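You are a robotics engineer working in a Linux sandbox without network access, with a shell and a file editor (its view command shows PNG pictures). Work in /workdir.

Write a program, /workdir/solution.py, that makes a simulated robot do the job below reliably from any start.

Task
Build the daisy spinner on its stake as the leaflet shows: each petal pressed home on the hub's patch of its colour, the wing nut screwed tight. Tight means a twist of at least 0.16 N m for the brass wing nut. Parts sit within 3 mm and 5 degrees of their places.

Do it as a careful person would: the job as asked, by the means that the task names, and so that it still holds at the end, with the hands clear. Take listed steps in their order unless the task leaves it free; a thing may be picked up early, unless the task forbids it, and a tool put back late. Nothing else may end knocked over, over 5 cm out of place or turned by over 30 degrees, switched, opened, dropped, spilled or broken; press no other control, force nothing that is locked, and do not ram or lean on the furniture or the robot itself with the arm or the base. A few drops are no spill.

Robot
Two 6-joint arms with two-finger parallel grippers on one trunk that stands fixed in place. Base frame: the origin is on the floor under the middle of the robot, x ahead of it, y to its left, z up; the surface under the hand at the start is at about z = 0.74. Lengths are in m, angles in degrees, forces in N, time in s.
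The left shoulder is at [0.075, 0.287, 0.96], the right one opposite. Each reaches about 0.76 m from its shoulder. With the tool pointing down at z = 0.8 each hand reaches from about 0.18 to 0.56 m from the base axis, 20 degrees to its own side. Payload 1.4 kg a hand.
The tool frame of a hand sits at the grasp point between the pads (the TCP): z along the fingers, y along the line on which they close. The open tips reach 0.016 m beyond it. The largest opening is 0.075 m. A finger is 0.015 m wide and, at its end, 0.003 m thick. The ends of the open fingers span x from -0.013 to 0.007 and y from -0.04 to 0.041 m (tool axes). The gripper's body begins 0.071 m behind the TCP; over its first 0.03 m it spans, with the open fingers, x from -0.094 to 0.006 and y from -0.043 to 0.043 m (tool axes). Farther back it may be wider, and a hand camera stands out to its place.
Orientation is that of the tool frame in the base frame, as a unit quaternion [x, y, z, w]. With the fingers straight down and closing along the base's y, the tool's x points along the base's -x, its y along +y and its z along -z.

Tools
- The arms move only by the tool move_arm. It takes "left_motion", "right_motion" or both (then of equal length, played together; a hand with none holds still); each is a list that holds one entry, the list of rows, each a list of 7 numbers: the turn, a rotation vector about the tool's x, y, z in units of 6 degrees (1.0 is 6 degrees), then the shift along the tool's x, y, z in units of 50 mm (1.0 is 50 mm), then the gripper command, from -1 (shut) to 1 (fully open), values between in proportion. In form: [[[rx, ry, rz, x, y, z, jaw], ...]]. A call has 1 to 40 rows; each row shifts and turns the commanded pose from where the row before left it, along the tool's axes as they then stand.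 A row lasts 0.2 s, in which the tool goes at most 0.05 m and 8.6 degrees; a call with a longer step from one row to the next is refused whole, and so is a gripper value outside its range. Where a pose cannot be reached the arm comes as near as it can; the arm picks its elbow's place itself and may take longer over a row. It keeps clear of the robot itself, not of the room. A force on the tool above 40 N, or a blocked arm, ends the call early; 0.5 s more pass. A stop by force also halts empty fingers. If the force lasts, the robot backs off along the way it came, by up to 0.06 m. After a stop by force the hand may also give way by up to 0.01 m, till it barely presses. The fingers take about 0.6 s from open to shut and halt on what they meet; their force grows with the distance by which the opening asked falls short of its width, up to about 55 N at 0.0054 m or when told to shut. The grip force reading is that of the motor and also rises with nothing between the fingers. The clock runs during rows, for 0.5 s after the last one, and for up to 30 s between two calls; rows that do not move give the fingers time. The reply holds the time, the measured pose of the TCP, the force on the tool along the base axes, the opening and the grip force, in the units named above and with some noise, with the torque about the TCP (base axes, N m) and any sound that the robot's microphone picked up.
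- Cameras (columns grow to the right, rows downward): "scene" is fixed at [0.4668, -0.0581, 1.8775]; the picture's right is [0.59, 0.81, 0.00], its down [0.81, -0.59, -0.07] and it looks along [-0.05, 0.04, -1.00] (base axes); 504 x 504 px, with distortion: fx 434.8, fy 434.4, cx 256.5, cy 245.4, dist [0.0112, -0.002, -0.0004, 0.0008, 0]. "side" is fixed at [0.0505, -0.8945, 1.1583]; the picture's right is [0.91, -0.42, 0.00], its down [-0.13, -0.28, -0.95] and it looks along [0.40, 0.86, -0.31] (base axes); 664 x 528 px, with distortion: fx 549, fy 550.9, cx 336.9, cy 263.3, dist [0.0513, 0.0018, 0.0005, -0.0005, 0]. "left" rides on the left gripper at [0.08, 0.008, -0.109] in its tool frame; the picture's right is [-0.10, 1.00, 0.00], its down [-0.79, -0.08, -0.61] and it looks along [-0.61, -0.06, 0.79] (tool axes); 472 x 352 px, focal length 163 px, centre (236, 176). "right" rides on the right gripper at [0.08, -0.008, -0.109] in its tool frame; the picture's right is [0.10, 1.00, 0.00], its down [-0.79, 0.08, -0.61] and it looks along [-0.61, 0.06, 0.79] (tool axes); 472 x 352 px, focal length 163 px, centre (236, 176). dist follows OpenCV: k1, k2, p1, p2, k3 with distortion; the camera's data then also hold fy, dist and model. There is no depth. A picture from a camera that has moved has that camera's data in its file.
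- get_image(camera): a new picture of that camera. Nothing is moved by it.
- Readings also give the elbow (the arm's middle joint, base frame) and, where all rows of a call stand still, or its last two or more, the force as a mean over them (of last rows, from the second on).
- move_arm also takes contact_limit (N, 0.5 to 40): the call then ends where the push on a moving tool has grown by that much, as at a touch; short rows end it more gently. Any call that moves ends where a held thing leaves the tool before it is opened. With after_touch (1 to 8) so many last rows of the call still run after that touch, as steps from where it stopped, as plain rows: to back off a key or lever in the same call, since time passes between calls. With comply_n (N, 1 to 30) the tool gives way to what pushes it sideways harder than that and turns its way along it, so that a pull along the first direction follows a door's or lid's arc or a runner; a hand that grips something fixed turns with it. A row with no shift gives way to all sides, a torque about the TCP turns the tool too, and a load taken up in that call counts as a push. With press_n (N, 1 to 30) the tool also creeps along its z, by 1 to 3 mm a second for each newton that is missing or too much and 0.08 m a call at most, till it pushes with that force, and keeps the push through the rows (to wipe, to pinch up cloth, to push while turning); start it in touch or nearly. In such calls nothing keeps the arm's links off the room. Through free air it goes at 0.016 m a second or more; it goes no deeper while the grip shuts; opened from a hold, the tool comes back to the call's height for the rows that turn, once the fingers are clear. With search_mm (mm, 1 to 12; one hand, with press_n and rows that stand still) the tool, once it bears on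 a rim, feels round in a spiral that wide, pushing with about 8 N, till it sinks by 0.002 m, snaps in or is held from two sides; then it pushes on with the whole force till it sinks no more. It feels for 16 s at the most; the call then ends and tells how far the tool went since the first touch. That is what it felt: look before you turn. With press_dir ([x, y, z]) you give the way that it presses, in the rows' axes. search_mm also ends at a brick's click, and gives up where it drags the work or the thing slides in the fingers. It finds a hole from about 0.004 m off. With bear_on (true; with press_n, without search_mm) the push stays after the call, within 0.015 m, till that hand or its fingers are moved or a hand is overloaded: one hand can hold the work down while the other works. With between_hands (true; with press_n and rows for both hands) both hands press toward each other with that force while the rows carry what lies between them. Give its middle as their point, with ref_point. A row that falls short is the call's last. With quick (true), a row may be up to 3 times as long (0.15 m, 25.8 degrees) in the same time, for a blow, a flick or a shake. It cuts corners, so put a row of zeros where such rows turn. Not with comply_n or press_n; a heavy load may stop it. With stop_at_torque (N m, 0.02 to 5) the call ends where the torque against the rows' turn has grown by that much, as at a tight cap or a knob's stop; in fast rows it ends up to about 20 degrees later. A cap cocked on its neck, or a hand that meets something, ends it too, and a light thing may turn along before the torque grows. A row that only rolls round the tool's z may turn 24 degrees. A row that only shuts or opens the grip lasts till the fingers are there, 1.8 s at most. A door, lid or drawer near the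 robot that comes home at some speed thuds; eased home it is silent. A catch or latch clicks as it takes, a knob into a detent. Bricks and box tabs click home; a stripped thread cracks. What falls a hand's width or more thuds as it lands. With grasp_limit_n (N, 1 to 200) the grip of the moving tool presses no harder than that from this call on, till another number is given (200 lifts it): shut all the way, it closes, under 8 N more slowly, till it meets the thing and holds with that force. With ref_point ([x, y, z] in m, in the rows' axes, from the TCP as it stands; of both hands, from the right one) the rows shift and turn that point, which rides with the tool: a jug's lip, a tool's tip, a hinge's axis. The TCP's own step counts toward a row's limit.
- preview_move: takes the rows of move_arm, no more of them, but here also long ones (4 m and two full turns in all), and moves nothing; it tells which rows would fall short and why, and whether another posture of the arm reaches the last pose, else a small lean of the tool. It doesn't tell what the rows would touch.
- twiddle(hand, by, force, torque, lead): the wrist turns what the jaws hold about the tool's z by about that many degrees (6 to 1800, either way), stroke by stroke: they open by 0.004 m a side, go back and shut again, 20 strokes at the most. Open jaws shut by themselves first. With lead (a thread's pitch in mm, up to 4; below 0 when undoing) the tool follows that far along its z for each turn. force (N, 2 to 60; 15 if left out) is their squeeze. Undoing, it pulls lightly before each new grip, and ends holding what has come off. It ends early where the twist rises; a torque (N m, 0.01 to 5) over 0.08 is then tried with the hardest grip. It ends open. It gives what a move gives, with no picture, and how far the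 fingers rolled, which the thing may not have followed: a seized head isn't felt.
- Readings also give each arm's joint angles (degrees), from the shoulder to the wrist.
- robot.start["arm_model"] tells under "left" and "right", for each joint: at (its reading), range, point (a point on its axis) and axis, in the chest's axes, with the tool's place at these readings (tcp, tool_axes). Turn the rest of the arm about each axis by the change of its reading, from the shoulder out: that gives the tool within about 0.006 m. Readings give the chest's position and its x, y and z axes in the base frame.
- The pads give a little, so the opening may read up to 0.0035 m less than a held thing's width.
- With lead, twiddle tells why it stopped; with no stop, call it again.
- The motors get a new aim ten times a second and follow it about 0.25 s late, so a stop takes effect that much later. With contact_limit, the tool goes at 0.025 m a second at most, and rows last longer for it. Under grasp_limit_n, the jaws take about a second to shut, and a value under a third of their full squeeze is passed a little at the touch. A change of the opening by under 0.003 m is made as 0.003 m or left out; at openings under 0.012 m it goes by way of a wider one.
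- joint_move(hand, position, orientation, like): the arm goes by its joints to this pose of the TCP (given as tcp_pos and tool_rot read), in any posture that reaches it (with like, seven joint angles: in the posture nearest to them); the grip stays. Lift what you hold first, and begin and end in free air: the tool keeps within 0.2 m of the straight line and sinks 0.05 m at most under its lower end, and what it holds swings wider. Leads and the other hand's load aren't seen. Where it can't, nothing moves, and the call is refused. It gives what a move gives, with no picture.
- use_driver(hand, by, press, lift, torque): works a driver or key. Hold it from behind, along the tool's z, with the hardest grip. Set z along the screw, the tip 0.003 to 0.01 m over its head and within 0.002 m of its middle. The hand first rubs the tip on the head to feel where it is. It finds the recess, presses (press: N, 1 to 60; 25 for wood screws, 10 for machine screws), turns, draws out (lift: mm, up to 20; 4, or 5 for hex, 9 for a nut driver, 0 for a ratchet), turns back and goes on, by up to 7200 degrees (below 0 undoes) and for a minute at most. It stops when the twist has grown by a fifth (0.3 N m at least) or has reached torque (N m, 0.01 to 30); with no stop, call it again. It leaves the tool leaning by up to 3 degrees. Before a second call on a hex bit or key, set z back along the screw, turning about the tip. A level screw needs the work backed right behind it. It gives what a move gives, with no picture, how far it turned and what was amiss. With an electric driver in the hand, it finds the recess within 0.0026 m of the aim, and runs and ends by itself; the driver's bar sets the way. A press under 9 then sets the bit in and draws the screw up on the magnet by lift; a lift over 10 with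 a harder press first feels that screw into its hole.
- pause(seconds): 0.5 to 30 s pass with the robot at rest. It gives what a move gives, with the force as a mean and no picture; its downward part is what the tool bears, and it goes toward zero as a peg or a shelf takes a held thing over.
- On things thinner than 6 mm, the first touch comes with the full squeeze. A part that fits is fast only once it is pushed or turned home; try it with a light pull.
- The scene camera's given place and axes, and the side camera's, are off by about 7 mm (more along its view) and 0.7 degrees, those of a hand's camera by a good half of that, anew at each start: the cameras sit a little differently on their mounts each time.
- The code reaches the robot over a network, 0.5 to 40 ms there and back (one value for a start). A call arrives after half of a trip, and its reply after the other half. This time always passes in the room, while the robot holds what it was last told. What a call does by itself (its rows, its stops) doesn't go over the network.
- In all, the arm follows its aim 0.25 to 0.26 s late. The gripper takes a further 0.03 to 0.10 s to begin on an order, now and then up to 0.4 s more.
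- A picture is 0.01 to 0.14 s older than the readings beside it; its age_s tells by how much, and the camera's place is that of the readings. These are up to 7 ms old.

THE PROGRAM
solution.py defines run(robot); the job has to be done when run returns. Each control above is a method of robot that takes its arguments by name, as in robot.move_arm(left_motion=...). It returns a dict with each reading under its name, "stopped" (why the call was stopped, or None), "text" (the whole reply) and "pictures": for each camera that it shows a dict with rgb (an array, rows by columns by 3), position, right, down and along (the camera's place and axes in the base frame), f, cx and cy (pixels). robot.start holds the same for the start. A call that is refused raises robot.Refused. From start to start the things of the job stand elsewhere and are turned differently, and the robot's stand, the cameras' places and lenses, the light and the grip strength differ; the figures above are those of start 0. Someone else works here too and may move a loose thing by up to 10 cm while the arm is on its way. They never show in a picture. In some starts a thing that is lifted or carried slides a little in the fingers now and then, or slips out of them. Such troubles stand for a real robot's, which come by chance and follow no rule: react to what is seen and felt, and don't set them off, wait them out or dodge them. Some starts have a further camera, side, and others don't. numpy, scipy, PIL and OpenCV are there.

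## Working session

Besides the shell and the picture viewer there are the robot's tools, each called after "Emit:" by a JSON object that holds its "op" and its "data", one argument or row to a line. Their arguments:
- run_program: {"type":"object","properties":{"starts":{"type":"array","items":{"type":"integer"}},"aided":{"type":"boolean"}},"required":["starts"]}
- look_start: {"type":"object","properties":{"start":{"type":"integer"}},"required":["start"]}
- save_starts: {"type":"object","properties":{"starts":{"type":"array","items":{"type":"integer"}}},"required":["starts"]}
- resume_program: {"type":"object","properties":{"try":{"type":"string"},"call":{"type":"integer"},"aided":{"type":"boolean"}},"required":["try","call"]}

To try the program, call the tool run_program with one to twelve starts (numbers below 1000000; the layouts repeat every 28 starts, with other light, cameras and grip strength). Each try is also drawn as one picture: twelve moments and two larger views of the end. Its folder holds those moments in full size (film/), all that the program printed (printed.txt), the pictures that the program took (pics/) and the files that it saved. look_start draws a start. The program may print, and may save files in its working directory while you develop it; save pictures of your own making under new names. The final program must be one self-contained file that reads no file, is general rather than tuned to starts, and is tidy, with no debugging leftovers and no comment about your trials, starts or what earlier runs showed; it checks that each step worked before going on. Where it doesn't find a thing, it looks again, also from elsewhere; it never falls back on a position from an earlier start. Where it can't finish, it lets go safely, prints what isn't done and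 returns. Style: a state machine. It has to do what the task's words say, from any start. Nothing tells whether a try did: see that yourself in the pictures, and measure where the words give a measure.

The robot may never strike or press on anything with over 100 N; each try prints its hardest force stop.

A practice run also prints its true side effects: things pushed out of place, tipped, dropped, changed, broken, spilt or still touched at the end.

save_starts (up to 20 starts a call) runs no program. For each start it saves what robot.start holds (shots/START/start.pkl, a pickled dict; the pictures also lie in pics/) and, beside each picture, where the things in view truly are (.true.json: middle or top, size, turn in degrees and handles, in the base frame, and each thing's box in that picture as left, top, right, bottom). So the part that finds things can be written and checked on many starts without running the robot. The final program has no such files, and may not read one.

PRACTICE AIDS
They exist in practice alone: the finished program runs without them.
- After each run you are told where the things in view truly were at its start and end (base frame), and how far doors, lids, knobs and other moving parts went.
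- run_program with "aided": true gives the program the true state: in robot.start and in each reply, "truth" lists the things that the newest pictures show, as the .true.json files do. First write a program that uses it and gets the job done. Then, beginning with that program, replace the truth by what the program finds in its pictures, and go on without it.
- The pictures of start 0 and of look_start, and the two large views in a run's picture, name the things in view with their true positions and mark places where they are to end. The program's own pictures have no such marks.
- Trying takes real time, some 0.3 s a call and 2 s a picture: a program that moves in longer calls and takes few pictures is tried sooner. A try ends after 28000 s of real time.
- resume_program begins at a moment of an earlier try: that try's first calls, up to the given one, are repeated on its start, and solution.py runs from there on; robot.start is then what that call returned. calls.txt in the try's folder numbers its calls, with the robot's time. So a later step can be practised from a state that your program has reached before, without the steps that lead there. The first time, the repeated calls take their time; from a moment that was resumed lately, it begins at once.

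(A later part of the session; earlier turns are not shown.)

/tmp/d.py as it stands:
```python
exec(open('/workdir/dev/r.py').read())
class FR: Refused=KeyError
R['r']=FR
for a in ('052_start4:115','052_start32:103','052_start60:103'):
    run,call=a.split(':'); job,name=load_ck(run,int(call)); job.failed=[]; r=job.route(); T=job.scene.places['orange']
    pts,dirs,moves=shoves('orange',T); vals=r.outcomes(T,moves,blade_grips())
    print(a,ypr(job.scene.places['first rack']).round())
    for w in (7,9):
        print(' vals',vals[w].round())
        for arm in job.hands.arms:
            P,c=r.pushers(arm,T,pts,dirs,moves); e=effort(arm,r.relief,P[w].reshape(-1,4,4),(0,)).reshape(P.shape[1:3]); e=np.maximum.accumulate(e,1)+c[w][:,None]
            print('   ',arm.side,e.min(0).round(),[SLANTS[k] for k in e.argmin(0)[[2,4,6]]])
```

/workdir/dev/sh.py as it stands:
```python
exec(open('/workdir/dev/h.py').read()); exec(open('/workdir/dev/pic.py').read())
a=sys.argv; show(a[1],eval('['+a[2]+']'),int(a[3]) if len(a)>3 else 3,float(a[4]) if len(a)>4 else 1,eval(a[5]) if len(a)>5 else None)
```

```bash
cd /workdir && cat src/k_hands.py src/f_arm.py
```

```text
# ------------------------------------------------------ handling the parts

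# How far a held part may be from where it is expected: turns about the tool's axes (degrees), then shifts (mm).
HOLDS = {'petal': (2, 4, 2, 2, 0.7, 2), 'hub': (2, 3, 3, 1.5, 0.7, 2), 'centre': (2, 3, 3, 1.5, 0.7, 1.5),
         'nut': (2, 4, 4, 1.5, 0.7, 1.2)}
# Places around an aim that are tried in turn, in mm along and across the hand.
TRIES = np.array([(0, 0), (1, 0), (-1, 0), (0, 1), (0, -1), (1.4, 1.4), (-1.4, -1.4), (1.4, -1.4), (-1.4, 1.4),
                  (2.6, 0), (-2.6, 0), (0, 2.6), (0, -2.6)])


def nudged(tool, before, after):
    """A tool's pose that is moved along with a part, but not tilted."""
    change, tips = after @ inv(before), apply(tool, TIP * Z)
    return shift(*apply(change, tips)) @ turn(Z, rotvec(change[:3, :3])[2]) @ shift(*-tips) @ tool


def beside(tool, along, across):
    """A tool's pose shifted level, by some mm along and across the hand."""
    side = unit(tool[:3, 1] * (1, 1, 0))
    return shift(*(along * np.cross(Z, side) + across * side) * MM) @ tool


class Hands(Body):
    """What the working hand does with loose parts."""

    def __init__(self, robot, scene):
        super().__init__(robot, scene)
        self.grip, self.square = None, False

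    def sight(self, name, T, pictures):
        """Where a part lies that the hand is coming down on."""
        shape, fronts, planned = SHAPES[name], self.scene.fronts(name, T), self.scene.places[name]
        known = leeway(4, 5, 8, 3 if name == 'nut' else 6, shift(*shape.middle) @ pose(planned[:3, :3].T))
        for dull in (False, True)[:1 + (name in PATCHES)]:
            for picture in pictures * dull:
                picture.allow_dull(name)
            seen, reaches = T, (4, *FINE)
            if len(pictures) == 1:
                seen, reaches = (search(shape, [T], pictures[0], 0.015, fronts) or [(0, T)])[0][1], COARSE[2:] + FINE
            seen = fit(shape, seen, pictures, known, reaches, fronts, shift(z=0.001) @ planned)[0]
            if self.scene.likeness(name, seen, pictures)[0] >= SEEN and gap(seen, planned)[0] < 0.02:
                return seen
        raise Setback(f'the {name} is not where it was')

    def approach(self, name, tool, opening):
        """Brings the hand just over a planned pose on a part. Returns where the part is seen, and the pictures."""
        arm, planned = self.arm, self.scene.places[name]
        arm.opening = opening
        self.go(shift(z=HOVER) @ tool)
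        pictures = [arm.look()]
        T = self.sight(name, planned, pictures)
        arm.move(shift(z=0.02) @ nudged(tool, planned, T), 0.06)
        pictures.append(arm.look())
        return self.sight(name, T, pictures), pictures

    def take(self, name, grip, stance, roof):
        """Grips a part and lifts it. The roof names the things that may hang over it."""
        arm, planned, tool = self.arm, self.scene.places[name], stance @ grip.pose
        T, pictures = self.approach(name, tool, grip.opening)
        flat = name == 'nut' and planned[2, 2] < 0.7
        deeper = 0.004 * flat + 0.4 * grip.opening * abs(tool[2, 1])
        for _ in range(3):
            aim = nudged(tool, planned, T)
            arm.move(shift(z=-deeper) @ aim, 0.025, free=False)
            pictures = [pictures[-1], arm.look()]
            T = self.sight(name, T, pictures)
            short = np.linalg.norm(apply(arm.pose, TIP * Z) - apply(aim, TIP * Z))
            if gap(nudged(tool, planned, T), aim)[0] < 0.002 and short < 0.004:
                break
        if short > 0.005 + 0.002 * flat:
            raise Setback(f'the fingers did not get down beside the {name}')
        lay = inv(arm.pose) @ T
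        off = (apply(lay @ grip.pose, TIP * Z) - TIP * Z) * (1, 0, 1)
        arm.grip(0, grip.force)
        if not 0.6 * grip.width < arm.width < grip.opening - 0.003:
            arm.grip(grip.opening)
            raise Setback(f'the fingers missed the {name}')
        self.part, self.grip, self.held = name, grip, shift(*off) @ inv(grip.pose)
        del self.scene.places[name]
        self.draw_out(roof)
        self.rise()
        guesses = [] if self.fits() else [between(self.held, lay, part) for part in (0.5, 1)]
        if guesses and name in PATCHES:
            guesses += [self.held @ about(BAR, rot(X * roll * DEG)) for roll in (-38, 38, -90, 90)]
        self.check_hold(arm.look(), guesses)

    def draw_out(self, roof):
        """Moves the part just gripped along the table, till nothing hangs over it any more."""
        arm, load = self.arm, self.load()
        poses = (shift(z=0.008) @ SHIFTS @ arm.pose).reshape(-1, 4, 4)
        covered = Relief({name: self.scene.places[name] for name in roof}).depths(poses, load, ((8, -15),))[:, 0] > 0
        if covered[0]:
            lack = np.maximum(self.relief().lack(poses, (arm.width,), (FAIR,)), self.relief(*roof).depths(poses, load, ((4, 0),)))
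            lack = np.maximum.accumulate(np.maximum(lack, 0).reshape(SHIFTS.shape[:2]), 1)
            costs = (PUSHES + 5 * lack).ravel() + covered + 2 * ~arm.reaches(poses)
            arm.follow(arm.line(poses[0], 0.03) + arm.line(poses[costs.argmin()], 0.04, poses[0]), free=False)

    def holding(self):
        return self.part is not None and self.arm.width > 1 * MM

    def fits(self):
        """Whether the fingers stand as far apart as they should in this grip."""
        return abs(self.arm.width - self.grip.width) < (1.2 if self.part in PATCHES else 3) * MM

    def held_at(self):
        return self.arm.pose @ self.held

    def carried(self):
        """The held part as something that hides other things."""
        return [(SHAPES[self.part], self.held_at())]

    def check_hold(self, picture, guesses=()):
        """Measures how the part sits in the fingers, and notes whether that is well enough to build it in."""
        if not self.holding():
            raise Setback(f'the {self.part} has slipped out of the fingers')
        shape, tool = SHAPES[self.part], self.arm.pose
        spread = np.array(HOLDS[kind_of(self.part)]) * np.repeat([DEG, MM], 3)

        def option(held, sliding, reaches):
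            twisting = 1 if self.fits() else sliding
            known = firmness_in(inv(held) @ shift(z=TIP), spread * (twisting, sliding, twisting, sliding, 1, sliding))
            T = fit(shape, tool @ held, [picture], known, reaches)[0]
            score, held = likeness(shape, T, picture)[0] - 0.01 * sliding, inv(tool) @ T
            doubt = 0.005 * abs(twist(held @ inv(self.held))[1]) / DEG + 0.5 * (self.part in PATCHES) * paleness(shape, T, picture)
            return score - doubt, score, held

        options = [option(self.held, 1, (4, *FINE))]
        if options[0][0] < WELL_SEEN or guesses:
            slid = [about(TIP * Z, rot(Y * pitch * DEG)) @ self.held for pitch in (0, -15, 15, -35, 35)]
            options += [option(held, 4, COARSE + FINE) for held in (*guesses, *slid)]
        _, score, held = max(options, key=lambda option: option[0])
        if score > 0.3:
            self.held = held
        self.square = score > 0.3 and self.fits()
        return score

    def check_square(self, picture):
        self.check_hold(picture)
        if not self.square:
            raise Setback(f'the {self.part} does not sit right in the fingers')

    def let_go(self, place):
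        """Opens the fingers just enough, and takes them up and away from the part."""
        self.scene.places[self.part], self.part = place, None
        self.arm.grip(max(self.grip.release, self.arm.width + 0.006))
        self.rise()

    def set_down(self, drop, rest):
        """Sets the held part down, unless it has slid or something has come to lie at that place."""
        arm, held = self.arm, self.held
        self.go(shift(z=HOVER) @ drop @ inv(held))
        picture = arm.look()
        self.check_hold(picture)
        if gap(held, self.held)[1] > 8 * DEG:
            return False
        tool = drop @ inv(self.held)
        fingers = apply(tool, hand_clouds(round(self.grip.release / MM))[0])
        points = np.vstack([apply(rest, cloud_of(self.part)), fingers[fingers[:, 2] < TABLE + 0.025]])
        points = np.unique(np.round(points[:, :2] / 0.004), axis=0) * 0.004
        if not self.scene.bare(np.column_stack([points, np.full(len(points), TABLE + 0.002)]), picture, self.carried()):
            return False
        arm.move(shift(z=0.012) @ tool, 0.06)
        arm.move(shift(z=-0.003) @ tool, 0.02, free=False)
        self.let_go(rest)
        return True

    def lay_down(self):
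        """Lowers what is still held onto whatever lies under it, and lets go."""
        if self.holding():
            arm = self.arm
            arm.move(shift(z=self.relief().dips(apply(arm.pose, self.load())).max()) @ arm.pose, 0.03, free=False)
            self.let_go(self.held_at())

    def slide(self, name, tools, by, grip):
        """Sets the fingertips down on the table beside a part, and pushes it along or draws it by its blade."""
        arm, planned = self.arm, self.scene.places[name]
        tools = [backed(tools[0]), *tools, backed(tools[-1])] if grip else [*tools, between(*tools[-2:], 1.5), tools[-1]]
        T = self.approach(name, tools[0], grip.opening if grip else 0.0)[0]
        tips = apply(tools[1 if grip else 0], TIP * Z)
        tools = shift(*(apply(T @ inv(planned), tips) - tips)[:2]) @ np.array(tools)

        def glide(poses, height):
            poses = shift(z=height) @ poses
            arm.follow([q for start, end in zip(poses, poses[1:]) for q in arm.line(end, 0.03, start)], free=False)

        sinking = 0.005 if grip or apply(tools[0], hand_clouds(0)[0])[:, 2].min() < TABLE + BOARD else 0.0
        arm.move(shift(z=-sinking) @ tools[0], 0.025, free=False)
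        if arm.pose[2, 3] > tools[0][2, 3] + 0.005:
            raise Setback(f'the fingertips did not get down beside the {name}')
        self.scene.places[name] = at_rest(name, by @ planned)
        if grip:
            glide(np.array([tools[0], between(*tools[:2], 1.15)]), -0.008)
            arm.grip(0, grip.force)
            glide(tools[1:-1], 0.003)
            arm.grip(grip.opening)
        glide(tools[-2:] if grip else tools, -sinking)
        self.rise()
# ---------------------------------------------------------------- the arms

STIFFNESS = np.array([80.0, 80, 80, 10, 10, 10])
STICKING = np.radians([0.22, 0.75, 0.45, 0.35, 0.35, 0.35])
WIDEST = 0.075
MOUNTS = {'left': untwist(np.array([-0.4965, -0.5473, 1.6016, 0.08, 0.0079, -0.1092])),
          'right': untwist(np.array([-0.5335, -0.4837, 1.4155, 0.08, -0.0079, -0.1088]))}
# joint offsets, shift of the arm's foot, play in the turret
USUAL_ERROR = np.r_[np.zeros(9), 0.12 * DEG]
ERROR_SPREAD = np.r_[np.radians([1.0, 0.7, 0.7, 3, 3, 3]), 0.015, 0.015, 0.012, 0.08 * DEG]


class Setback(Exception):
    """A step did not go as planned."""


class Arm:
    """One arm. Poses are true ones: the readings' errors are learnt from the hand's camera."""

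    def __init__(self, robot, side):
        self.robot, self.side = robot, side
        self.error, self.mount, self.sightings = USUAL_ERROR.copy(), MOUNTS[side], []
        self.table_colour, self.stretch = None, 0.0
        self.slack, self.bias, self.lead = 0.0, np.zeros(6), np.zeros(6)
        self.joints, self.snaps, self.pops = None, 0, 0
        self.take(robot.start)
        self.command, self.adrift, self.opening = self.read_pose, False, WIDEST

    def take(self, reply):
        side = self.side
        self.reply = reply
        self.snaps += 'snap' in str(reply.get('heard', ''))
        self.pops += 'pop' in str(reply.get('heard', ''))
        self.read_pose = pose(Rotation.from_quat(reply[side + '_tool_rot']).as_matrix(), reply[side + '_tcp_pos'])
        self.width = reply[side + '_gripper_width']
        self.force = np.array(reply.get(side + '_mean force', reply[side + '_wrist_force']))
        self.moment = np.array(reply[side + '_moment'])
        angles, k = np.radians(reply[side + '_joint angles']), SIDES[side]
        q = np.array([-k * angles[0], angles[1], angles[3] - 90 * DEG, angles[4],
                      k * (angles[5] - 90 * DEG), -k * angles[6]])
        weights = np.r_[[1.0] * 3, [4.0] * 3]
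        miss = twist(inv(forward(side, q)) @ self.read_pose) * weights
        J = jacobian(side, q) * weights[:, None]
        q += np.linalg.solve(J.T @ J + np.eye(6), J.T @ miss)
        if self.joints is not None:
            self.slack = float(np.clip(self.slack + (q[0] - self.joints[0]) / max(self.error[9], 0.03 * DEG), -1, 1))
        self.joints = q

    def true_pose(self, q, slack, error=None):
        error = self.error if error is None else error
        q = q + error[:6]
        q[0] -= slack * error[9]
        return shift(*error[6:9]) @ forward(self.side, q)

    @property
    def pose(self):
        return self.true_pose(self.joints, self.slack)

    def solve(self, T):
        """The joint readings at which the tool truly is at T."""
        return inverse(self.side, shift(*-self.error[6:9]) @ T) - self.error[:6]

    def room(self, q):
        """How far the joints are from their nearest limit. The elbow must stay off the trunk, and bent as it truly is."""
        bend = (LONGEST_SPAN - span_of(q) - self.stretch * np.cos(q[..., 0])) / (1.5 * MM)
        spare = np.minimum(bend, (elbow_gap(self.side, q) - 0.085) / (3 * MM)) * DEG
        return np.nan_to_num(np.minimum(np.minimum(q - LOW, HIGH - q).min(-1), spare), nan=-1.0)

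    def distance(self, points):
        """How far points are from the turret's axis."""
        return np.linalg.norm(points[..., :2] - TURRET[:2] * (1, SIDES[self.side]), axis=-1)

    def reaches(self, T, spare=0.0):
        return self.room(self.solve(T)) > spare * DEG

    # seeing

    def look(self):
        data = self.robot.get_image(camera=self.side)['pictures'][self.side]
        blockers = [(hand_shape_seen(self.width), inv(self.mount))]
        picture = Picture(data, self.pose @ self.mount, blockers, self.table_colour)
        picture.joints, picture.slack = self.joints, self.slack
        return picture

    def find_mount(self):
        """Finds where the camera sits on the hand, from the outline of the fingers."""
        picture = self.look()
        picture.blockers = []
        shape, expected = fingers_shape(self.width), self.pose @ self.mount @ inv(MOUNTS[self.side])
        T, _ = fit(shape, expected, [picture], leeway(0.3, 0.3, 4, 4), COARSE + FINE)
        self.mount = inv(T) @ picture.pose
        return likeness(shape, T, picture)[0]

    def learn(self, picture, seen, firmness, truly):
        """Corrects the readings' errors by a thing that was seen at one pose and is known to be at another."""
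        doubt = np.linalg.inv(firmness) + np.linalg.inv(leeway(0.15, 0.12, 0.4, 0.4))
        weights = np.linalg.inv(np.linalg.cholesky(doubt))
        self.sightings.append((picture.joints, picture.slack, self.mount @ inv(picture.pose) @ seen, inv(truly), weights))

        def misses(error):
            return np.array([w @ twist(back @ self.true_pose(q, slack, error) @ held)
                             for q, slack, held, back, w in self.sightings])

        for _ in range(3):
            now = misses(self.error)
            J = np.stack([(misses(self.error + 1e-3 * step) - now) / 1e-3 for step in np.diag(ERROR_SPREAD)], 2)
            trust = 1 / np.sqrt(1 + np.sum(now ** 2, 1) / 24) if len(now) > 3 else np.ones(len(now))
            J, now = (J * trust[:, None, None]).reshape(-1, 10), (now * trust[:, None]).ravel()
            off = (self.error - USUAL_ERROR) / ERROR_SPREAD
            self.error = self.error - ERROR_SPREAD * np.linalg.solve(J.T @ J + np.eye(10), J.T @ now + off)
        self.stretch = max(0.0, (forward(self.side, HOME) - forward(self.side, HOME + self.error[:6]))[0, 3])

    # moving

    def rows(self, commands):
        rows, at = [], self.command
        for T in commands:
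            distance, angle = gap(at, T)
            count = max(1, math.ceil(max(distance / 0.048, angle / (8.3 * DEG))))
            for step in [between(at, T, (i + 1) / count) for i in range(count)]:
                move = twist(inv(at) @ step)
                rows.append([float(v) for v in np.r_[move[:3] / (6 * DEG), move[3:] / 0.05, 2 * self.opening / WIDEST - 1]])
                at = step
        return rows

    def play(self, commands, **options):
        """Sends commanded poses, one to a row."""
        rows = self.rows(commands)
        self.command = commands[-1]
        for first in range(0, len(rows), 40):
            reply = self.robot.move_arm(**{self.side + '_motion': [rows[first:first + 40]]}, **options)
            self.take(reply)
            if reply['stopped']:
                self.command, self.lead = self.read_pose, np.zeros(6)
                raise Setback(f"the {self.side} arm was {reply['stopped']}")
            if 'out of reach' in reply['text']:
                # The robot's own aim has fallen short as well, and is only roughly known till the next jump.
                self.command, self.adrift = forward(self.side, self.joints + self.lead + self.bias), True
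                raise Setback(f'the {self.side} arm fell short')

    def jump(self, command):
        """Lets the robot find its own way to a commanded pose, through free air."""
        self.take(self.robot.joint_move(hand=self.side, position=command[:3, 3].tolist(),
                                        orientation=Rotation.from_matrix(command[:3, :3]).as_quat().tolist()))
        self.command, self.adrift = command, False

    def commands(self, way, force=None, torque=None):
        """The commands that take the soft, sticking joints along a way while the tool pushes."""
        commands, at = [], self.joints.copy()
        at[0] -= self.slack * self.error[9]
        for q in way:
            going = abs(q - at) > 0.03 * DEG
            self.lead = np.where(going, np.sign(q - at) * (STICKING + np.eye(6)[0] * self.error[9]), self.lead)
            at = np.where(going, q, at)
            aim = q + self.lead + self.bias
            if force is not None:
                R = self.true_pose(q, 0)[:3, :3]
                wrench = np.r_[R.T @ (np.zeros(3) if torque is None else torque), R.T @ force]
                aim = aim + jacobian(self.side, q + self.error[:6]).T @ wrench / STIFFNESS
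            commands.append(forward(self.side, np.clip(aim, LOW - 2.5 * DEG, HIGH + 2.5 * DEG)))
        return commands

    def follow(self, way, free=True, **options):
        """Goes along a list of joint readings; in free air it learns how the joints hang."""
        self.play(self.commands(list(way) + [way[-1]]), **options)
        if free:
            wanted = way[-1] + np.eye(6)[0] * self.slack * self.error[9]
            self.bias = np.clip(self.bias + 0.4 * np.clip(wanted - self.joints, -0.6 * DEG, 0.6 * DEG), -2 * DEG, 2 * DEG)

    def line(self, T, pace, start=None):
        """The joint readings along a straight line, at this pace in m/s."""
        start = self.pose if start is None else start
        distance, angle = gap(start, T)
        count = max(1, math.ceil(max(distance, 0.2 * angle) / (0.2 * pace)))
        way = [self.solve(between(start, T, (i + 1) / count)) for i in range(count)]
        if self.room(np.array(way)).min() < min(-1.5 * DEG, self.room(self.joints) - 0.5 * DEG):
            raise Setback(f'the {self.side} arm cannot reach along that line')
        return way

    def move(self, T, pace=0.1, free=True):
        self.follow(self.line(T, pace), free)

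    def settle(self, T, within=0.6 * MM):
        """Goes to a pose in free air, and tries again while the joints stick short of it."""
        for _ in range(4):
            self.move(T, 0.04)
            if np.linalg.norm((apply(self.pose, TIP * Z) - apply(T, TIP * Z)) * (1, 1, 0.4)) < within:
                break

    def push(self, poses, force):
        """Pushes with a force while it goes through some poses, one to a row, unless that is beyond the arm."""
        commands = self.commands([self.solve(T) for T in poses], force)
        if self.allowed(commands):
            self.play(commands)

    def wait(self, seconds):
        """Stands still, which gives the fingers time to shut on nothing."""
        self.play([self.command] * round(seconds / 0.2))

    def arc(self, goal, start=None):
        """The joint readings of an even swing of all joints."""
        start = self.joints if start is None else start
        count = max(1, math.ceil(abs(goal - start) @ (0.45, 0.4, 0.3, 0.2, 0.2, 0.15) / 0.055),
                    math.ceil(abs(goal - start).max() / (7 * DEG)))
        return [start + (goal - start) * (i + 1) / count for i in range(count)]

    def allowed(self, commands):
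        """Whether the robot will follow some commands, as far as its joints and its own body are concerned."""
        return 'fall short' not in self.robot.preview_move(**{self.side + '_motion': [self.rows(commands)[:40]]})['text']

    def grip(self, opening, force=None):
        """Moves the fingers. A part that shifts between them may halt them once."""
        self.opening = float(np.clip(opening, 0, WIDEST))
        options = {} if force is None else {'grasp_limit_n': force}
        try:
            self.play([self.command], **options)
        except Setback:
            self.play([self.command], **options)


def hand_shape_seen(opening):
    """What the hand's camera sees of the hand."""
    shape = Shape()
    for side in (-1, 1):
        shape.loft(*finger_sections(side, opening))
    return shape.box(-95, 8, -46, 46, -101, -61).drum(36, -200, -101, 8, (-44, 0)).done()
```

```bash
cd /workdir && cat src/d_things.py | sed -n 1,129p; cat dev/r.py; cat dev/t_222.py
```

```text
# ---------------------------------------------------------------- the parts

TABLE = 0.74
PATCHES = {'red': 0, 'orange': 60, 'yellow': 120, 'green': 180, 'blue': 240, 'purple': 300}
TIP = 0.016
# In a petal's frame: the plane of its blade, its tip, the middle of its bar, and the half turn about that bar.
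BLADE = shift(z=0.0072) @ turn(X, 27.7 * DEG)
PETAL_TIP, BAR = np.array([0.11, 0, 0.0072]), np.array([0.011, 0, 0.00575])
OVER = about(BAR, rot(X * math.pi))


def finger_sections(side, opening):
    levels = ((16, -4.6, 0, 2.65), (3, -17, 0.1, 4.95), (-10.8, -29.4, 0.9, 7.5),
              (-36, -51.5, 2.3, 18), (-49, -75, 1.8, 23.3), (-65, -92, 2, 24.5))
    half = opening / MM / 2
    return [rectangle(back, 6, side * (half + inner), side * (half + outer), z) for z, back, inner, outer in levels]


def fingers_shape(opening):
    """The fingers in the tool's frame, with the edges that show against the room."""
    shape = Shape()
    for side in (-1, 1):
        shape.loft(*finger_sections(side, opening), paint='dark')
    shape.lines = [line for line in shape.lines if all(end[2] > (-50 if end[0] > 0 else -37) for end in line[:2])]
    shape.done(2)
    shape.creased[:] = False
    return shape


def palm_shape(opening):
    """The hand without its fingers: rail, wrist and camera."""
    half = max(45, opening / MM / 2 + 26)
    shape = Shape().box(-95, 8, -half, half, -76, -62).box(-95, 8, -46, 46, -101, -76).drum(36, -200, -101, 8, (-44, 0))
    camera = Shape().box(-12.5, 12.5, -22, 22, -12.5, 12.5)
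    return shape.box(-15, 80, -14, 14, -133, -121).add(camera, shift(0.093, 0, -0.127) @ turn(Y, -38 * DEG)).done()


def robot_shape():
    """The robot's platform, its trunk and the feet of its arms, in the base frame."""
    shape = Shape().box(-200, 158, -430, 430, 840, 868).box(-200, 75, -75, 75, 868, 1600)
    return shape.drum(50, 868, 1010, 12, (60, 300)).drum(50, 868, 1010, 12, (60, -300)).done()


def leaflet_shape():
    """The origin is on the table under the middle of its lower edge, and it leans back along x."""
    def level(x0, x1, z):
        return rectangle(x0, x1, -210, 210, z)

    shape = Shape().loft(level(0, 3, 2), level(150, 153, 265), paint='paper')
    return shape.loft(level(6, 193, 0), level(156, 193, 260)).done(8)


def cradle_shape():
    """The origin is on the table under the axle's place, and the stake's shaft lies along -x."""
    shape = Shape().box(-39.6, 39.6, -44.5, 44.5, 0, 5.3, 'pine').box(17, 28.1, -16.1, 16.1, 5.3, 18.8, '')
    shape.box(-170, -130.9, -29.6, 29.6, 0, 5.3, 'pine')
    for side in (-1, 1):
        shape.box(-29.1, 28.1, side * 16.1, side * 27.5, 5.3, 18.8, '')
        shape.box(-170, -130.9, side * 7.9, side * 17.6, 5.3, 17.1, '')
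    return shape.done(2.5)


def stake_shape(shape):
    """Adds the stake to a shape. The origin is on the table under the axle, and the shaft lies along -x."""
    def upright(x, half, z0, z1):
        return np.array([[x, -half, z0], [x, half, z0], [x, half, z1], [x, -half, z1]], float)

    shape.box(-25, 14.6, -14.7, 14.7, 6, 25, 'green')
    shape.loft(upright(-25, 6.8, 6.6, 19.4), upright(-228, 6.8, 6.6, 19.4), upright(-252, 0.5, 12.7, 13.7), paint='green')
    return shape.drum(9, 32.5, 37.8, paint='').drum(3.9, 25, 76, 12, paint='').drum(2.2, 76, 88.8, 12, paint='').done(2)


def rack_shape():
    """The origin is under its middle, and petals on it point along x."""
    shape = Shape().box(-60, 60, -90, 90, 0, 7.3, 'wood')
    for y in (-62, 0, 62):
        shape.box(-51.8, 29.8, y - 3.7, y + 3.7, 7.3, 22.3, '')
        for x in (-46.5, -35.5):
            shape.drum(2, 22.3, 29, 6, (x, y))
    return shape.done(4)


def hub_shape():
    """The origin is under its middle, and x points to the red patch."""
    shape = Shape().drum(44.2, 0, 11.8, 48, paint='').drum(12.1, 11.8, 23.8, paint='').mark(ring(4.2, 23.8, 12))
    shape.patches.append((shape.corners[0], 'white'))
    for colour, angle in PATCHES.items():
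        R = rot(Z * angle * DEG)
        shape.mark(rectangle(16.6, 42.8, -8, 8, 12) @ R.T, colour)
        for radius in (23.55, 34.6):
            shape.drum(2.5, 11.8, 19.6, 8, radius * R[:2, 0], paint='')
    return shape.done(2)


def petal_shape(colour):
    """The origin is under the root, between its two holes, and x points along the blade."""
    shape = Shape().box(-11.9, 33, -6.9, 6.9, 0, 11.5, colour)
    for x in (-5.5, 5.5):
        shape.mark(ring(2.87, 11.5, 10, (x, 0))).mark(ring(2.87, 0, 10, (x, 0)), normal=-Z)
    half = [(33.1, 7.4), (48.4, 17), (70.3, 23.55), (90.3, 22), (104.2, 13.1), (109.8, 0.8)]
    blade = np.array(half + [(x, -y) for x, y in half[::-1]])
    faces = [apply(BLADE, np.column_stack([blade, np.full(len(blade), z)]) * MM) / MM for z in (-0.9, 0.9)]
    return shape.loft(*faces, paint=colour).done()


def centre_shape():
    """The origin is under its middle."""
    shape = Shape().loft(ring(28, 0, 40), ring(28, 9.5, 40), ring(16, 14.1, 40), ring(4, 15.8, 40), paint='brown')
    shape.mark(ring(4.15, 15.8, 12)).done()
    shape.creased |= abs(shape.points[:, 2] - 9.5 * MM) < 0.1 * MM
    return shape


def nut_shape():
    """The origin is in the middle of its foot, z is its axis and the wings stand out along x."""
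    shape = Shape().drum(8.45, 0, 14, 20, paint='brass')
    wing = np.array([(7.5, 3.1), (15.05, 2.2), (19.9, 8.2), (22.7, 20.2), (18.8, 24.6), (12.7, 21.2), (7.5, 12.2)])
    for side in (-1, 1):
        shape.loft(*[np.column_stack([side * wing[:, 0], np.full(len(wing), y), wing[:, 1]]) for y in (-1.6, 1.6)],
                   paint='brass')
    return shape.done(1.2)


SHAPES = {'robot': robot_shape(), 'leaflet': leaflet_shape(), 'cradle': cradle_shape(), 'stake': stake_shape(Shape()),
          'stake in its cradle': stake_shape(cradle_shape()), 'first rack': rack_shape(), 'second rack': rack_shape(),
          'hub': hub_shape(), 'centre': centre_shape(), 'nut': nut_shape(), 'rotor': Shape().drum(142, 40, 67, 24).done(),
          'something': Shape().drum(50, 0, 30, 12).done(), **{colour: petal_shape(colour) for colour in PATCHES}}


"""dev run harness: log.txt with details, checkpoints ck/<call>.pkl at each state; RESUME=(run,call) goes on from one"""
exec(open('/workdir/dev/d.py').read())
import io, resource, traceback
LOG=open('log.txt','w',buffering=1) if START is not None else sys.stdout
def log(*a): print(*a,file=LOG)
def fmt(v):
    if isinstance(v,np.ndarray) and v.shape==(4,4): return str(ypr(v).round(1))
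    if isinstance(v,(float,np.floating)): return '%.4g'%v
    if isinstance(v,list) and v and isinstance(v[0],tuple): return '.'
    if isinstance(v,(tuple,list)): return '('+','.join(fmt(x) for x in v[:5])+')'
    if isinstance(v,(str,bool,int,type(None),np.bool_)): return str(v)
    if isinstance(v,Arm): return v.side
    if isinstance(v,Grip): return 'G(p%.0f %s o%.0f)'%(math.asin(np.clip(v.pose[0,2],-1,1))/DEG,(apply(v.pose,TIP*Z)*1000).round(),v.opening*1000)
    return '.'
R={}
def trace(cls,name,extra=None):
    if START is None: return
    f=getattr(cls,name)
    def g(self,*a,**k):
        pre=extra(self,a,None) if extra else None
        r=f(self,*a,**k); log('   [%d] %s %s -> %s %s'%(R['r'].n,name,' '.join(fmt(x) for x in a if fmt(x).strip('(.,)')),fmt(r),extra(self,a,pre) if extra else '')); return r
    setattr(cls,name,g)
def _held(s,a,pre): return s.held if pre is None else 'chg %s plan %s w%.1f'%(tw(inv(pre)@s.held).round(1),tw(s.grip.pose@s.held).round(1),s.arm.width*1000)
trace(Hands,'check_hold',_held)
trace(Spinner,'track',lambda s,a,pre:'' if pre is None else fmt(s.places['hub' if s.built else 'stake']))
trace(Scene,'update',lambda s,a,pre:'' if pre is None else fmt(s.places.get(a[0]))+(' rib %.1f'%s.ribs[a[0]] if a[0] in PATCHES else ''))
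trace(Builder,'sight_seat',lambda s,a,pre:'' if pre is None else 'rel %s'%tw(inv(s.scene.places['hub']@mounting(s.part))@s.held_at()).round(1))
trace(Scene,'bare'); trace(Hands,'sight'); trace(Builder,'hop'); trace(Builder,'release_nut'); trace(Builder,'tighten_nut'); trace(Builder,'see_nut',lambda s,a,pre:'' if pre is None else fmt(s.scene.places['nut']))
trace(Route,'best_take'); trace(Route,'best_slide'); trace(Route,'best_put'); trace(Arm,'find_mount')
trace(Arm,'grip',lambda s,a,pre:'' if pre is None else 'w%.1f'%(s.width*1000))
def _mv(s,a,pre): return '' if pre is None else 'miss %s F%s'%(((apply(s.pose,TIP*Z)-apply(a[0],TIP*Z))*1000).round(1),s.force.round())
_move=Arm.move
def move(s,T,pace=0.1,free=True):
    _move(s,T,pace,free)
    if not free: log('   [%d] down %s'%(R['r'].n,_mv(s,[T],1)))
Arm.move=move
_settle=Arm.settle
def settle(s,T,*a):
    n=R['r'].n; _settle(s,T,*a); log('   [%d] settle x%d %s'%(R['r'].n,R['r'].n-n,_mv(s,[T],1)))
Arm.settle=settle
_look=Arm.look
def look(s):
    p=_look(s); os.makedirs('ck',exist_ok=True); open('ck/pics.txt','a').write('%d %.5f %s\n'%(R['r'].n,s.width,' '.join('%.6f'%v for v in p.pose.ravel()))); return p
Arm.look=look
exec(open('/workdir/dev/pic.py').read())
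class Spy2(Spy):
    def __getattr__(s,name):
        def f(**k):
            r=getattr(s.r,name)(**k); s.n+=1; s.last=r; s.t=r.get('time_s',s.__dict__.get('t',0))
            s.truth.update({t['name']:t for t in r.get('truth',[])})
            if r.get('stopped') or 'heard' in r['text']: log('   ! [%d]'%s.n,r.get('stopped'),r.get('heard'),[l for l in r['text'].split('\n') if 'heard' in l])
            return r
        return f
class Pk(pickle.Pickler):
    def persistent_id(s,o):
        if isinstance(o,Spy): return 'robot'
        if isinstance(o,type) and globals().get(o.__name__) is o and o.__module__ not in ('builtins','numpy'): return o.__name__
class Un(pickle.Unpickler):
    def persistent_load(s,i): return R.get('r') if i=='robot' else globals()[i]
def load_ck(run,call):
    job,name=Un(open(f'/workdir/runs/{run}/ck/{call}.pkl','rb')).load()
    job.__dict__.setdefault('over',False); job.scene.__dict__.setdefault('ribs',dict.fromkeys(PATCHES,-SLIGHT))
    for a in job.hands.arms: a.__dict__.setdefault('adrift',False); a.__dict__.setdefault('pops',0)
    g=job.hands.grip
    if g is not None and 'for_building' in g.__dict__: g.finishing=g.__dict__.pop('for_building')
    return job,name
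_step=Job.step; SEQ=[]; STOP=None
def step(job,state):
    r=R['r']; os.makedirs('ck',exist_ok=True); job.hands.arms and [setattr(a,'reply',{k:v for k,v in a.reply.items() if k!='pictures'}) for a in job.hands.arms]
    if not os.path.exists(f'ck/{r.n}.pkl'): Pk(open(f'ck/{r.n}.pkl','wb')).dump((job,state.__name__))
    log('== %d t%.0f cpu%.0f %s %s%s %s'%(r.n,r.__dict__.get('t',0),time.process_time(),state.__name__,job.part,' aside'*job.aside,job.hands.arm and job.hands.arm.side))
    if STOP and STOP(job,state): return None
    def guarded():
        try: return state()
        except (ValueError,LookupError,cv2.error) as e:
            if isinstance(e,job.robot.Refused): raise
            raise RuntimeError('BUG') from e
    guarded.__name__=state.__name__
    return _step(job,guarded)
Job.step=step
_print=print
def print(*a,**k):
    if 'file' not in k: _print('[%d]'%R['r'].n if 'r' in R else '',*a,file=LOG)
    R['np']=R.get('np',0)+('file' not in k and not str(a[0]).endswith(' is on'))
    if 'file' in k or not str(a[0]).endswith(' is on') and (R['np']<8 or str(a[0]).startswith(('not done','the daisy'))): _print(*(['[%d]'%R['r'].n] if 'r' in R and 'file' not in k else []),*a,**k)
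def summary(robot):
    if not robot.truth or STOP: return
    robot.get_image(camera='scene'); t=robot.truth; h=t['spinner hub']; out=[]
    for c in ORDER[1:7]:
        p=t[c+' petal']; d=rot(-Z*(h['yaw']+PATCHES[c])*DEG)@(np.array(p['centre'])-h['centre'])*1000
        out.append('%s %.0f/%.0f/%.0f/%d'%(c[0],d[0]-78,d[1],d[2]-7,(p['yaw']-h['yaw']+180)%360-180))
    s=' '.join(out)+' nutz %.0f'%((t['brass wing nut']['centre'][2]-0.83)*1000); log('SUM',s); _print(s)
if START is None: print=_print
_built=Job.built
def built(job,seat):
    _built(job,seat)
    if job.part in PATCHES and START is not None:
        p=job.hands.arm.look(); H=job.scene.places['hub']; B=[(SHAPES[n],H@mounting(n)) for n in job.spinner.built if n!='hub']
        H=fit(SHAPES['hub'],H,[p],leeway(1.5,3,3,2.5),(4,*FINE),B)[0]; T=fit(SHAPES[job.part],H@mounting(job.part),[p],leeway(3,4,0.6,0.6),(4,*FINE))[0]
        log('   SEAT',job.part,tw(inv(H@mounting(job.part))@T).round(1))
Job.built=built
RESUME=None
def run(robot):
    R['r']=robot=Spy2(robot)
    try:
        if RESUME is None: Job(robot).run()
        else:
            robot.n=RESUME[1]; job,name=load_ck(*RESUME); job.wake=getattr(job,name); job.run()
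    except Exception:
        traceback.print_exc(); traceback.print_exc(file=LOG)
    try: summary(robot)
    except Exception as e: _print('no summary',repr(e))
    _print('cpu %.0f mem %d'%(time.process_time(),resource.getrusage(resource.RUSAGE_SELF).ru_maxrss/1024))
_follow=Arm.follow
def follow(s,way,free=True,**k):
    b=s.bias.copy(); _follow(s,way,free,**k)
    if free and START is not None:
        os.makedirs('ck',exist_ok=True); open('ck/droop.txt','a').write(' '.join('%.5f'%v for v in np.r_[R['r'].n,SIDES[s.side],way[-1],s.lead,b,s.joints,s.slack*s.error[9],inverse(s.side,s.command)])+'\n')
Arm.follow=follow
exec(open('/workdir/dev/r.py').read())
class FR: Refused=KeyError
R['r']=FR
run='069_start222'
job,name=load_ck(run,749); h=job.hands; arm=h.arm; sp=job.spinner
pics=[replay(run,c,job) for c in (752,755)]
for p in pics: p.blockers.append((SHAPES['nut'],inv(arm.mount)@h.held))
H0=job.scene.places['hub'].copy(); print(ypr(H0).round(1))
ims=[]
for anew in (True,False):
  for P in (pics,pics[:1],pics[1:]):
    sp.put_hub(H0); s=sp.track(P,anew=anew); print(anew,len(P),s,ypr(job.scene.places['hub']).round(1),(sp.axle(0.089)*1000).round(1))
    if len(P)==2:
      for p in pics:
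        im=np.clip(p.rgb,0,255).astype(np.uint8).copy(); c=p.project(sp.axle(0.07)[None])[0].astype(int); x0,y0=c-(42,38)
        im=cv2.resize(im[y0:y0+76,x0:x0+84],None,fx=5,fy=5,interpolation=cv2.INTER_CUBIC)
        for u in Edges(SHAPES['centre'],job.scene.places['centre'],p).pixels: cv2.circle(im,tuple(((u-(x0,y0)+0.5)*5).astype(int)),1,(0,255,0),-1)
        for u in p.project(np.array([sp.axle(z) for z in (.076,.089)])): cv2.circle(im,tuple(((u-(x0,y0)+0.5)*5).astype(int)),2,(255,0,0),-1)
        ims.append(im)
tile(ims,4)
```

```bash
cd /workdir && W=170 dev/lg.sh 069_start222 745 830 | head -90; cat dev/lg.sh; grep -n "def \|^class " src/e_vision.py src/i_body.py
```

```text
 [745] down miss [0.3 -0.6 1.8] F[-1. 1. 1.]
 [746] sight nut [176.5 -0.5 0.2 378.3 -94.8 740.6] -> [176.5 -2.9 0.3 377.1 -94.5 741.2] 
 [747] grip 0 30 -> None w16.1
 [749] check_hold -> 0.6647 chg [-0.5 1. -0.1 -1.6 -0.1 0.9] plan [-0.5 1. -0.1 -0.2 -0.1 -0.3] w16.1
== 749 t958 cpu104 carry nut left
 [749] best_put left G(p-23 [-1. 0. 6.] o31) False -> ([149.9 0. 0. 506.6 60.4 825.2],None) 
== 749 t958 cpu104 build_on_axle nut left
 [752] check_hold -> 0.661 chg [-0.1 -4.1 -0.1 0.8 0.1 0.6] plan [-0.5 -3.1 -0.1 0.6 -0.1 0.2] w16.1
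 [755] check_hold -> 0.6986 chg [0.2 -0.7 -0.1 0.5 0. 0.3] plan [-0.3 -3.8 -0.2 1.1 -0. 0.5] w16.1
 [755] track -> 0.5657 [-6.8 3.4 0.4 507.3 59.4 773.4]
 [761] settle x4 miss [1.5 -0.5 1.8] F[-2. 1. -2.]
 [762] down miss [4.2 -1.4 5.9] F[0. 0. 1.]
 [762] hop 0.094 0.0797 (0,5.5) -> 0.0856 
 [763] down miss [0.5 0.2 -5.2] F[-0. -0. -1.]
 [765] settle x2 miss [0.4 -0.3 0.5] F[-1. 1. -0.]
 [766] down miss [3.1 -1.6 13.5] F[0. 1. 5.]
 [766] hop 0.094 0.0797 -> 0.09317 
 [770] settle x4 miss [-1.6 2. -0.8] F[-2. -0. -0.]
 [771] down miss [-2.9 0.6 6.9] F[-0. 1. 5.]
 [771] hop 0.094 0.0797 -> 0.08663 
 [772] down miss [-1.4 0.2 -3.7] F[0. -0. -1.]
 [776] settle x4 miss [1.1 -1. 1.2] F[1. -1. -1.]
 [777] down miss [3.8 -0.8 13.1] F[-0. 0. 6.]
 [777] hop 0.094 0.0797 -> 0.09277 
 [781] settle x4 miss [-0.2 0.7 -1.3] F[-1. 1. -0.]
 [782] down miss [2.1 -1.4 12.7] F[-1. 2. 5.]
 [782] hop 0.094 0.0797 -> 0.09235 
 [785] settle x3 miss [0.3 0.1 -0.2] F[2. -1. 0.]
 [786] down miss [4. -2.3 13.5] F[-0. 0. 5.]
 [786] hop 0.094 0.0797 -> 0.09315 
 [790] settle x4 miss [-0.1 -1. 0.3] F[-0. 1. -1.]
 [791] down miss [1.7 -0.1 12.2] F[-1. -0. 7.]
 [791] hop 0.094 0.0797 -> 0.0919 
 [792] down miss [0.7 0.2 -1.6] F[1. 0. -1.]
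 [796] settle x4 miss [-0.3 -0.6 -0. ] F[-0. 0. 0.]
 [797] down miss [2.7 -0.4 13. ] F[-0. -0. 8.]
 [797] hop 0.094 0.0797 -> 0.09271 
 [801] settle x4 miss [-2.6 0.8 -2.8] F[-3. 1. -1.]
 [802] down miss [1.1 1.3 10.7] F[-1. 1. 5.]
 [802] hop 0.094 0.0797 -> 0.09041 
 [803] down miss [-1.5 0.9 -1.7] F[0. 0. -0.]
 [807] settle x4 miss [-0. 1.5 0.2] F[-2. 1. 0.]
 [808] down miss [3.4 -1.4 12.4] F[-1. 0. 5.]
 [808] hop 0.094 0.0797 -> 0.09203 
 [812] settle x4 miss [0.8 0.4 -0.3] F[1. -1. 0.]
 [813] down miss [-0.6 -1. 6. ] F[1. 0. 4.]
 [813] hop 0.094 0.0797 -> 0.08565 
 [814] down miss [-4.8 -0.1 -7.5] F[-1. -0. -3.]
 [818] settle x4 miss [-2.2 0.7 -3.7] F[3. -1. -2.]
 [819] down miss [-2.1 1.3 6.1] F[-0. -0. 1.]
 [819] hop 0.094 0.0797 -> 0.08582 
 [820] down miss [-1.3 0.5 -6.6] F[-0. -0. -4.]
 [824] settle x4 miss [-0.5 -0.5 -0.8] F[0. -1. -3.]
 [825] down miss [-0.5 -0.4 6. ] F[-0. -1. 1.]
 [825] hop 0.094 0.0797 -> 0.08568 
 [826] down miss [0.1 -0.2 -3.7] F[-1. -2. -4.]
 [830] settle x4 miss [-0.9 0.8 -1.7] F[-0. 1. -4.]
#!/bin/bash
# lg.sh run from to [grep -v pattern]: log lines between two call numbers
awk -v a=$2 -v b=$3 '{ if (match($0,/^== [0-9]+/)) n=substr($0,4,RLENGTH-3)+0; else if (match($0,/\[[0-9]+\]/)) n=substr($0,RSTART+1,RLENGTH-2)+0; if (n>=a && n<=b) print }' /workdir/runs/$1/log.txt | grep -v "${4:-^\$}" | sed 's/  */ /g; s/\[ /[/g' | cut -c1-${W:-170}
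src/e_vision.py:12:def ramp(value, middle, width):
src/e_vision.py:16:def camera_pose(data):
src/e_vision.py:21:class Picture:
src/e_vision.py:24:    def __init__(self, data, place, blockers=(), table_colour=None):
src/e_vision.py:37:    def find_table_colour(self, rgb, expected):
src/e_vision.py:39:        def tint(colours):
src/e_vision.py:54:    def project(self, points):
src/e_vision.py:58:    def ray(self, pixel):
src/e_vision.py:61:    def detail(self, points):
src/e_vision.py:66:    def fronts(self, blockers):
src/e_vision.py:69:    def outlines(self, blockers):
src/e_vision.py:72:    def shows(self, points, blockers=(), border=2):
src/e_vision.py:81:    def share(self, paint):
src/e_vision.py:104:    def allow_dull(self, paint):
src/e_vision.py:111:def sample(image, pixels, how=cv2.INTER_LINEAR):
src/e_vision.py:116:class Edges:
src/e_vision.py:119:    def __init__(self, shape, T, picture, blockers=(), coloured=False):
src/e_vision.py:132:    def lines(self, steps, aside=0.0):
src/e_vision.py:135:    def colour_along(self, steps):
src/e_vision.py:142:    def find_colour_ends(self, reach):
src/e_vision.py:151:    def find_contrasts(self, reach):
src/e_vision.py:168:def leeway(tilt, yaw, level, height, about=np.eye(4)):
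src/e_vision.py:173:def firmness_in(about, spread):
src/e_vision.py:179:def fit(shape, T, pictures, known, reaches=FINE, blockers=(), prior=None):
src/e_vision.py:209:def silhouette(picture, outlines, corner, size):
src/e_vision.py:220:def search(shape, poses, picture, radius, blockers=()):
src/e_vision.py:251:def likeness(shape, T, picture, blockers=()):
src/e_vision.py:263:def paleness(shape, T, picture):
src/i_body.py:8:def gaze(R, point, distance):
src/i_body.py:13:def parking_place(arm):
src/i_body.py:18:class Body:
src/i_body.py:21:    def __init__(self, robot, scene):
src/i_body.py:27:    def relief(self, *without):
src/i_body.py:30:    def load(self):
src/i_body.py:33:    def rise(self, height=HOVER):
src/i_body.py:42:    def get_clear(self):
src/i_body.py:48:    def swing(self, goal):
src/i_body.py:62:    def go(self, T):
src/i_body.py:65:    def park(self):
src/i_body.py:70:    def use(self, arm):
src/i_body.py:76:    def overview(self):
src/i_body.py:81:    def views(self, points, distances, count, without=()):
src/i_body.py:109:    def calibrate(self):
```

```bash
cd /workdir && cat dev/d.py | head -40; cat dev/dev.sh; cat dev/pic.py | head -40; python3 dev/sh.py 069_start222 752,755 2 2
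```

```text
"""dev: helpers that go with the final modules"""
exec(open('/workdir/dev/h.py').read())
def stake_truth(t):
    a=(t['yaw']+90)*DEG; return pose(rot(Z*a),(t['centre'][0],t['centre'][1],TABLE))@shift(0.1175)
def petal_truth(t):
    col=t['name'].split()[0]; return pose(rot(Z*(t['yaw']+PATCHES[col])*DEG)@rot(-X*t['tilt']*DEG),t['centre'])@shift(-0.049,0,-0.0073)
def world(tr):
    W={'robot':np.eye(4)}; W['stake']=W['cradle']=stake_truth(tr['spinner stake'])
    for n,t in tr.items():
        c=np.array(t['centre']); R=rot(Z*t['yaw']*DEG)
        if n.endswith(' petal'): W[n.split()[0]]=petal_truth(t)
        elif 'rack' in n: W[('first' if 'left' in n else 'second')+' rack']=pose(R,(*c[:2],TABLE))
        elif 'hub' in n: W['hub']=pose(R,(*c[:2],TABLE))
        elif 'centre' in n: W['centre']=pose(R,(*c[:2],c[2]-0.008))
        elif 'nut' in n: W['nut']=pose(R@rot(X*90*DEG),c)@shift(z=-0.0125)
        elif 'leaflet' in n: W['leaflet']=pose(R@rot(Z*90*DEG),(*c[:2],TABLE))@shift(-0.0965)
    return W
TR=pickle.load(open('/workdir/dev/truths.pkl','rb'))
START=int(os.getcwd().split('start')[-1]) if '_start' in os.getcwd() else None
def pack(p,width=0.075):
    d=dict(p.__dict__); d['shares']={}; d['rgb']=np.clip(np.round(p.rgb*(p.table_colour/TABLE_COLOUR)),0,255).astype(np.uint8); d['blockers']=[(None,T) for s,T in p.blockers]; d['width']=width; return d
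def unpack(d):
    p=Picture.__new__(Picture); p.__dict__.update(d); p.rgb=(p.rgb*(TABLE_COLOUR/p.table_colour)).astype(np.float32); p.shares={}; p.blockers=[(hand_shape_seen(d['width']),T) for s,T in d['blockers']]; return p
PARTS=['hub','yellow','orange','red','purple','blue','green','centre','nut']
import json
def from_file(f,tc=None):
    d=json.load(open(f[:-4]+'.json')); d['rgb']=np.array(Image.open(f).convert('RGB')); return d
def head(f):
    """the definitions of a test script"""
    exec(open(f'/workdir/dev/{f}.py').read().split("\nif __name__")[0],globals())
#!/bin/bash
echo "exec(open('/workdir/dev/r.py').read())" > /workdir/solution.py; [ -n "$1" ] && echo "$1" >> /workdir/solution.py; cd /workdir; python3 -c "exec(open('solution.py').read())"
"""pictures of a run by call number"""
def pic_files(run):
    calls=[l.split() for l in open(f'/workdir/runs/{run}/calls.txt') if l[0].isdigit()]
    ns=[int(c[0]) for c in calls if c[3]=='get_image']
    fs=sorted((f for f in glob.glob(f'/workdir/runs/{run}/pics/*.png') if not f.split('/')[-1].startswith('000')),key=lambda f:int(f.split('/')[-1].split('_')[0]))
    return dict(zip(ns[-len(fs):],fs))
def show(run,calls,cols=3,sc=1,box=None):
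    F=pic_files(run); ims=[]
    for n in calls:
        im=np.array(Image.open(F[n]).convert('RGB')); im=im[box[1]:box[3],box[0]:box[2]] if box else im
        im=cv2.resize(im,None,fx=sc,fy=sc,interpolation=cv2.INTER_CUBIC); cv2.putText(im,str(n),(4,16),0,0.5,(255,255,0),1); ims.append(im)
    tile(ims,min(cols,len(ims)))
def last_ck(run,call):
    n=max(k for k in (int(f[:-4]) for f in os.listdir(f'/workdir/runs/{run}/ck') if f.endswith('pkl')) if k<=call); return load_ck(run,n)[0]
def replay(run,call,job=None,width=None):
    """the Picture of a call, posed as the program would have it (without the turret's play)"""
    f=pic_files(run)[call]; d=from_file(f)
    if 'scene' in f: return Picture(d,camera_pose(d))
    job=job or last_ck(run,call); arm=[a for a in job.hands.arms if a.side in f.split('/')[-1]][0]
    meta=f'/workdir/runs/{run}/ck/pics.txt'; M={int(l.split()[0]):np.array(l.split()[1:],float) for l in open(meta)} if os.path.exists(meta) else {}
    if call in M: width,P=M[call][0],M[call][1:].reshape(4,4)
    else: P=arm.true_pose(inverse(arm.side,camera_pose(d)@inv(MOUNTS[arm.side])),0)@arm.mount
    p=Picture(d,P,[(hand_shape_seen(arm.width if width is None else width),inv(arm.mount))],arm.table_colour); p.tool=P@inv(arm.mount); return p
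```

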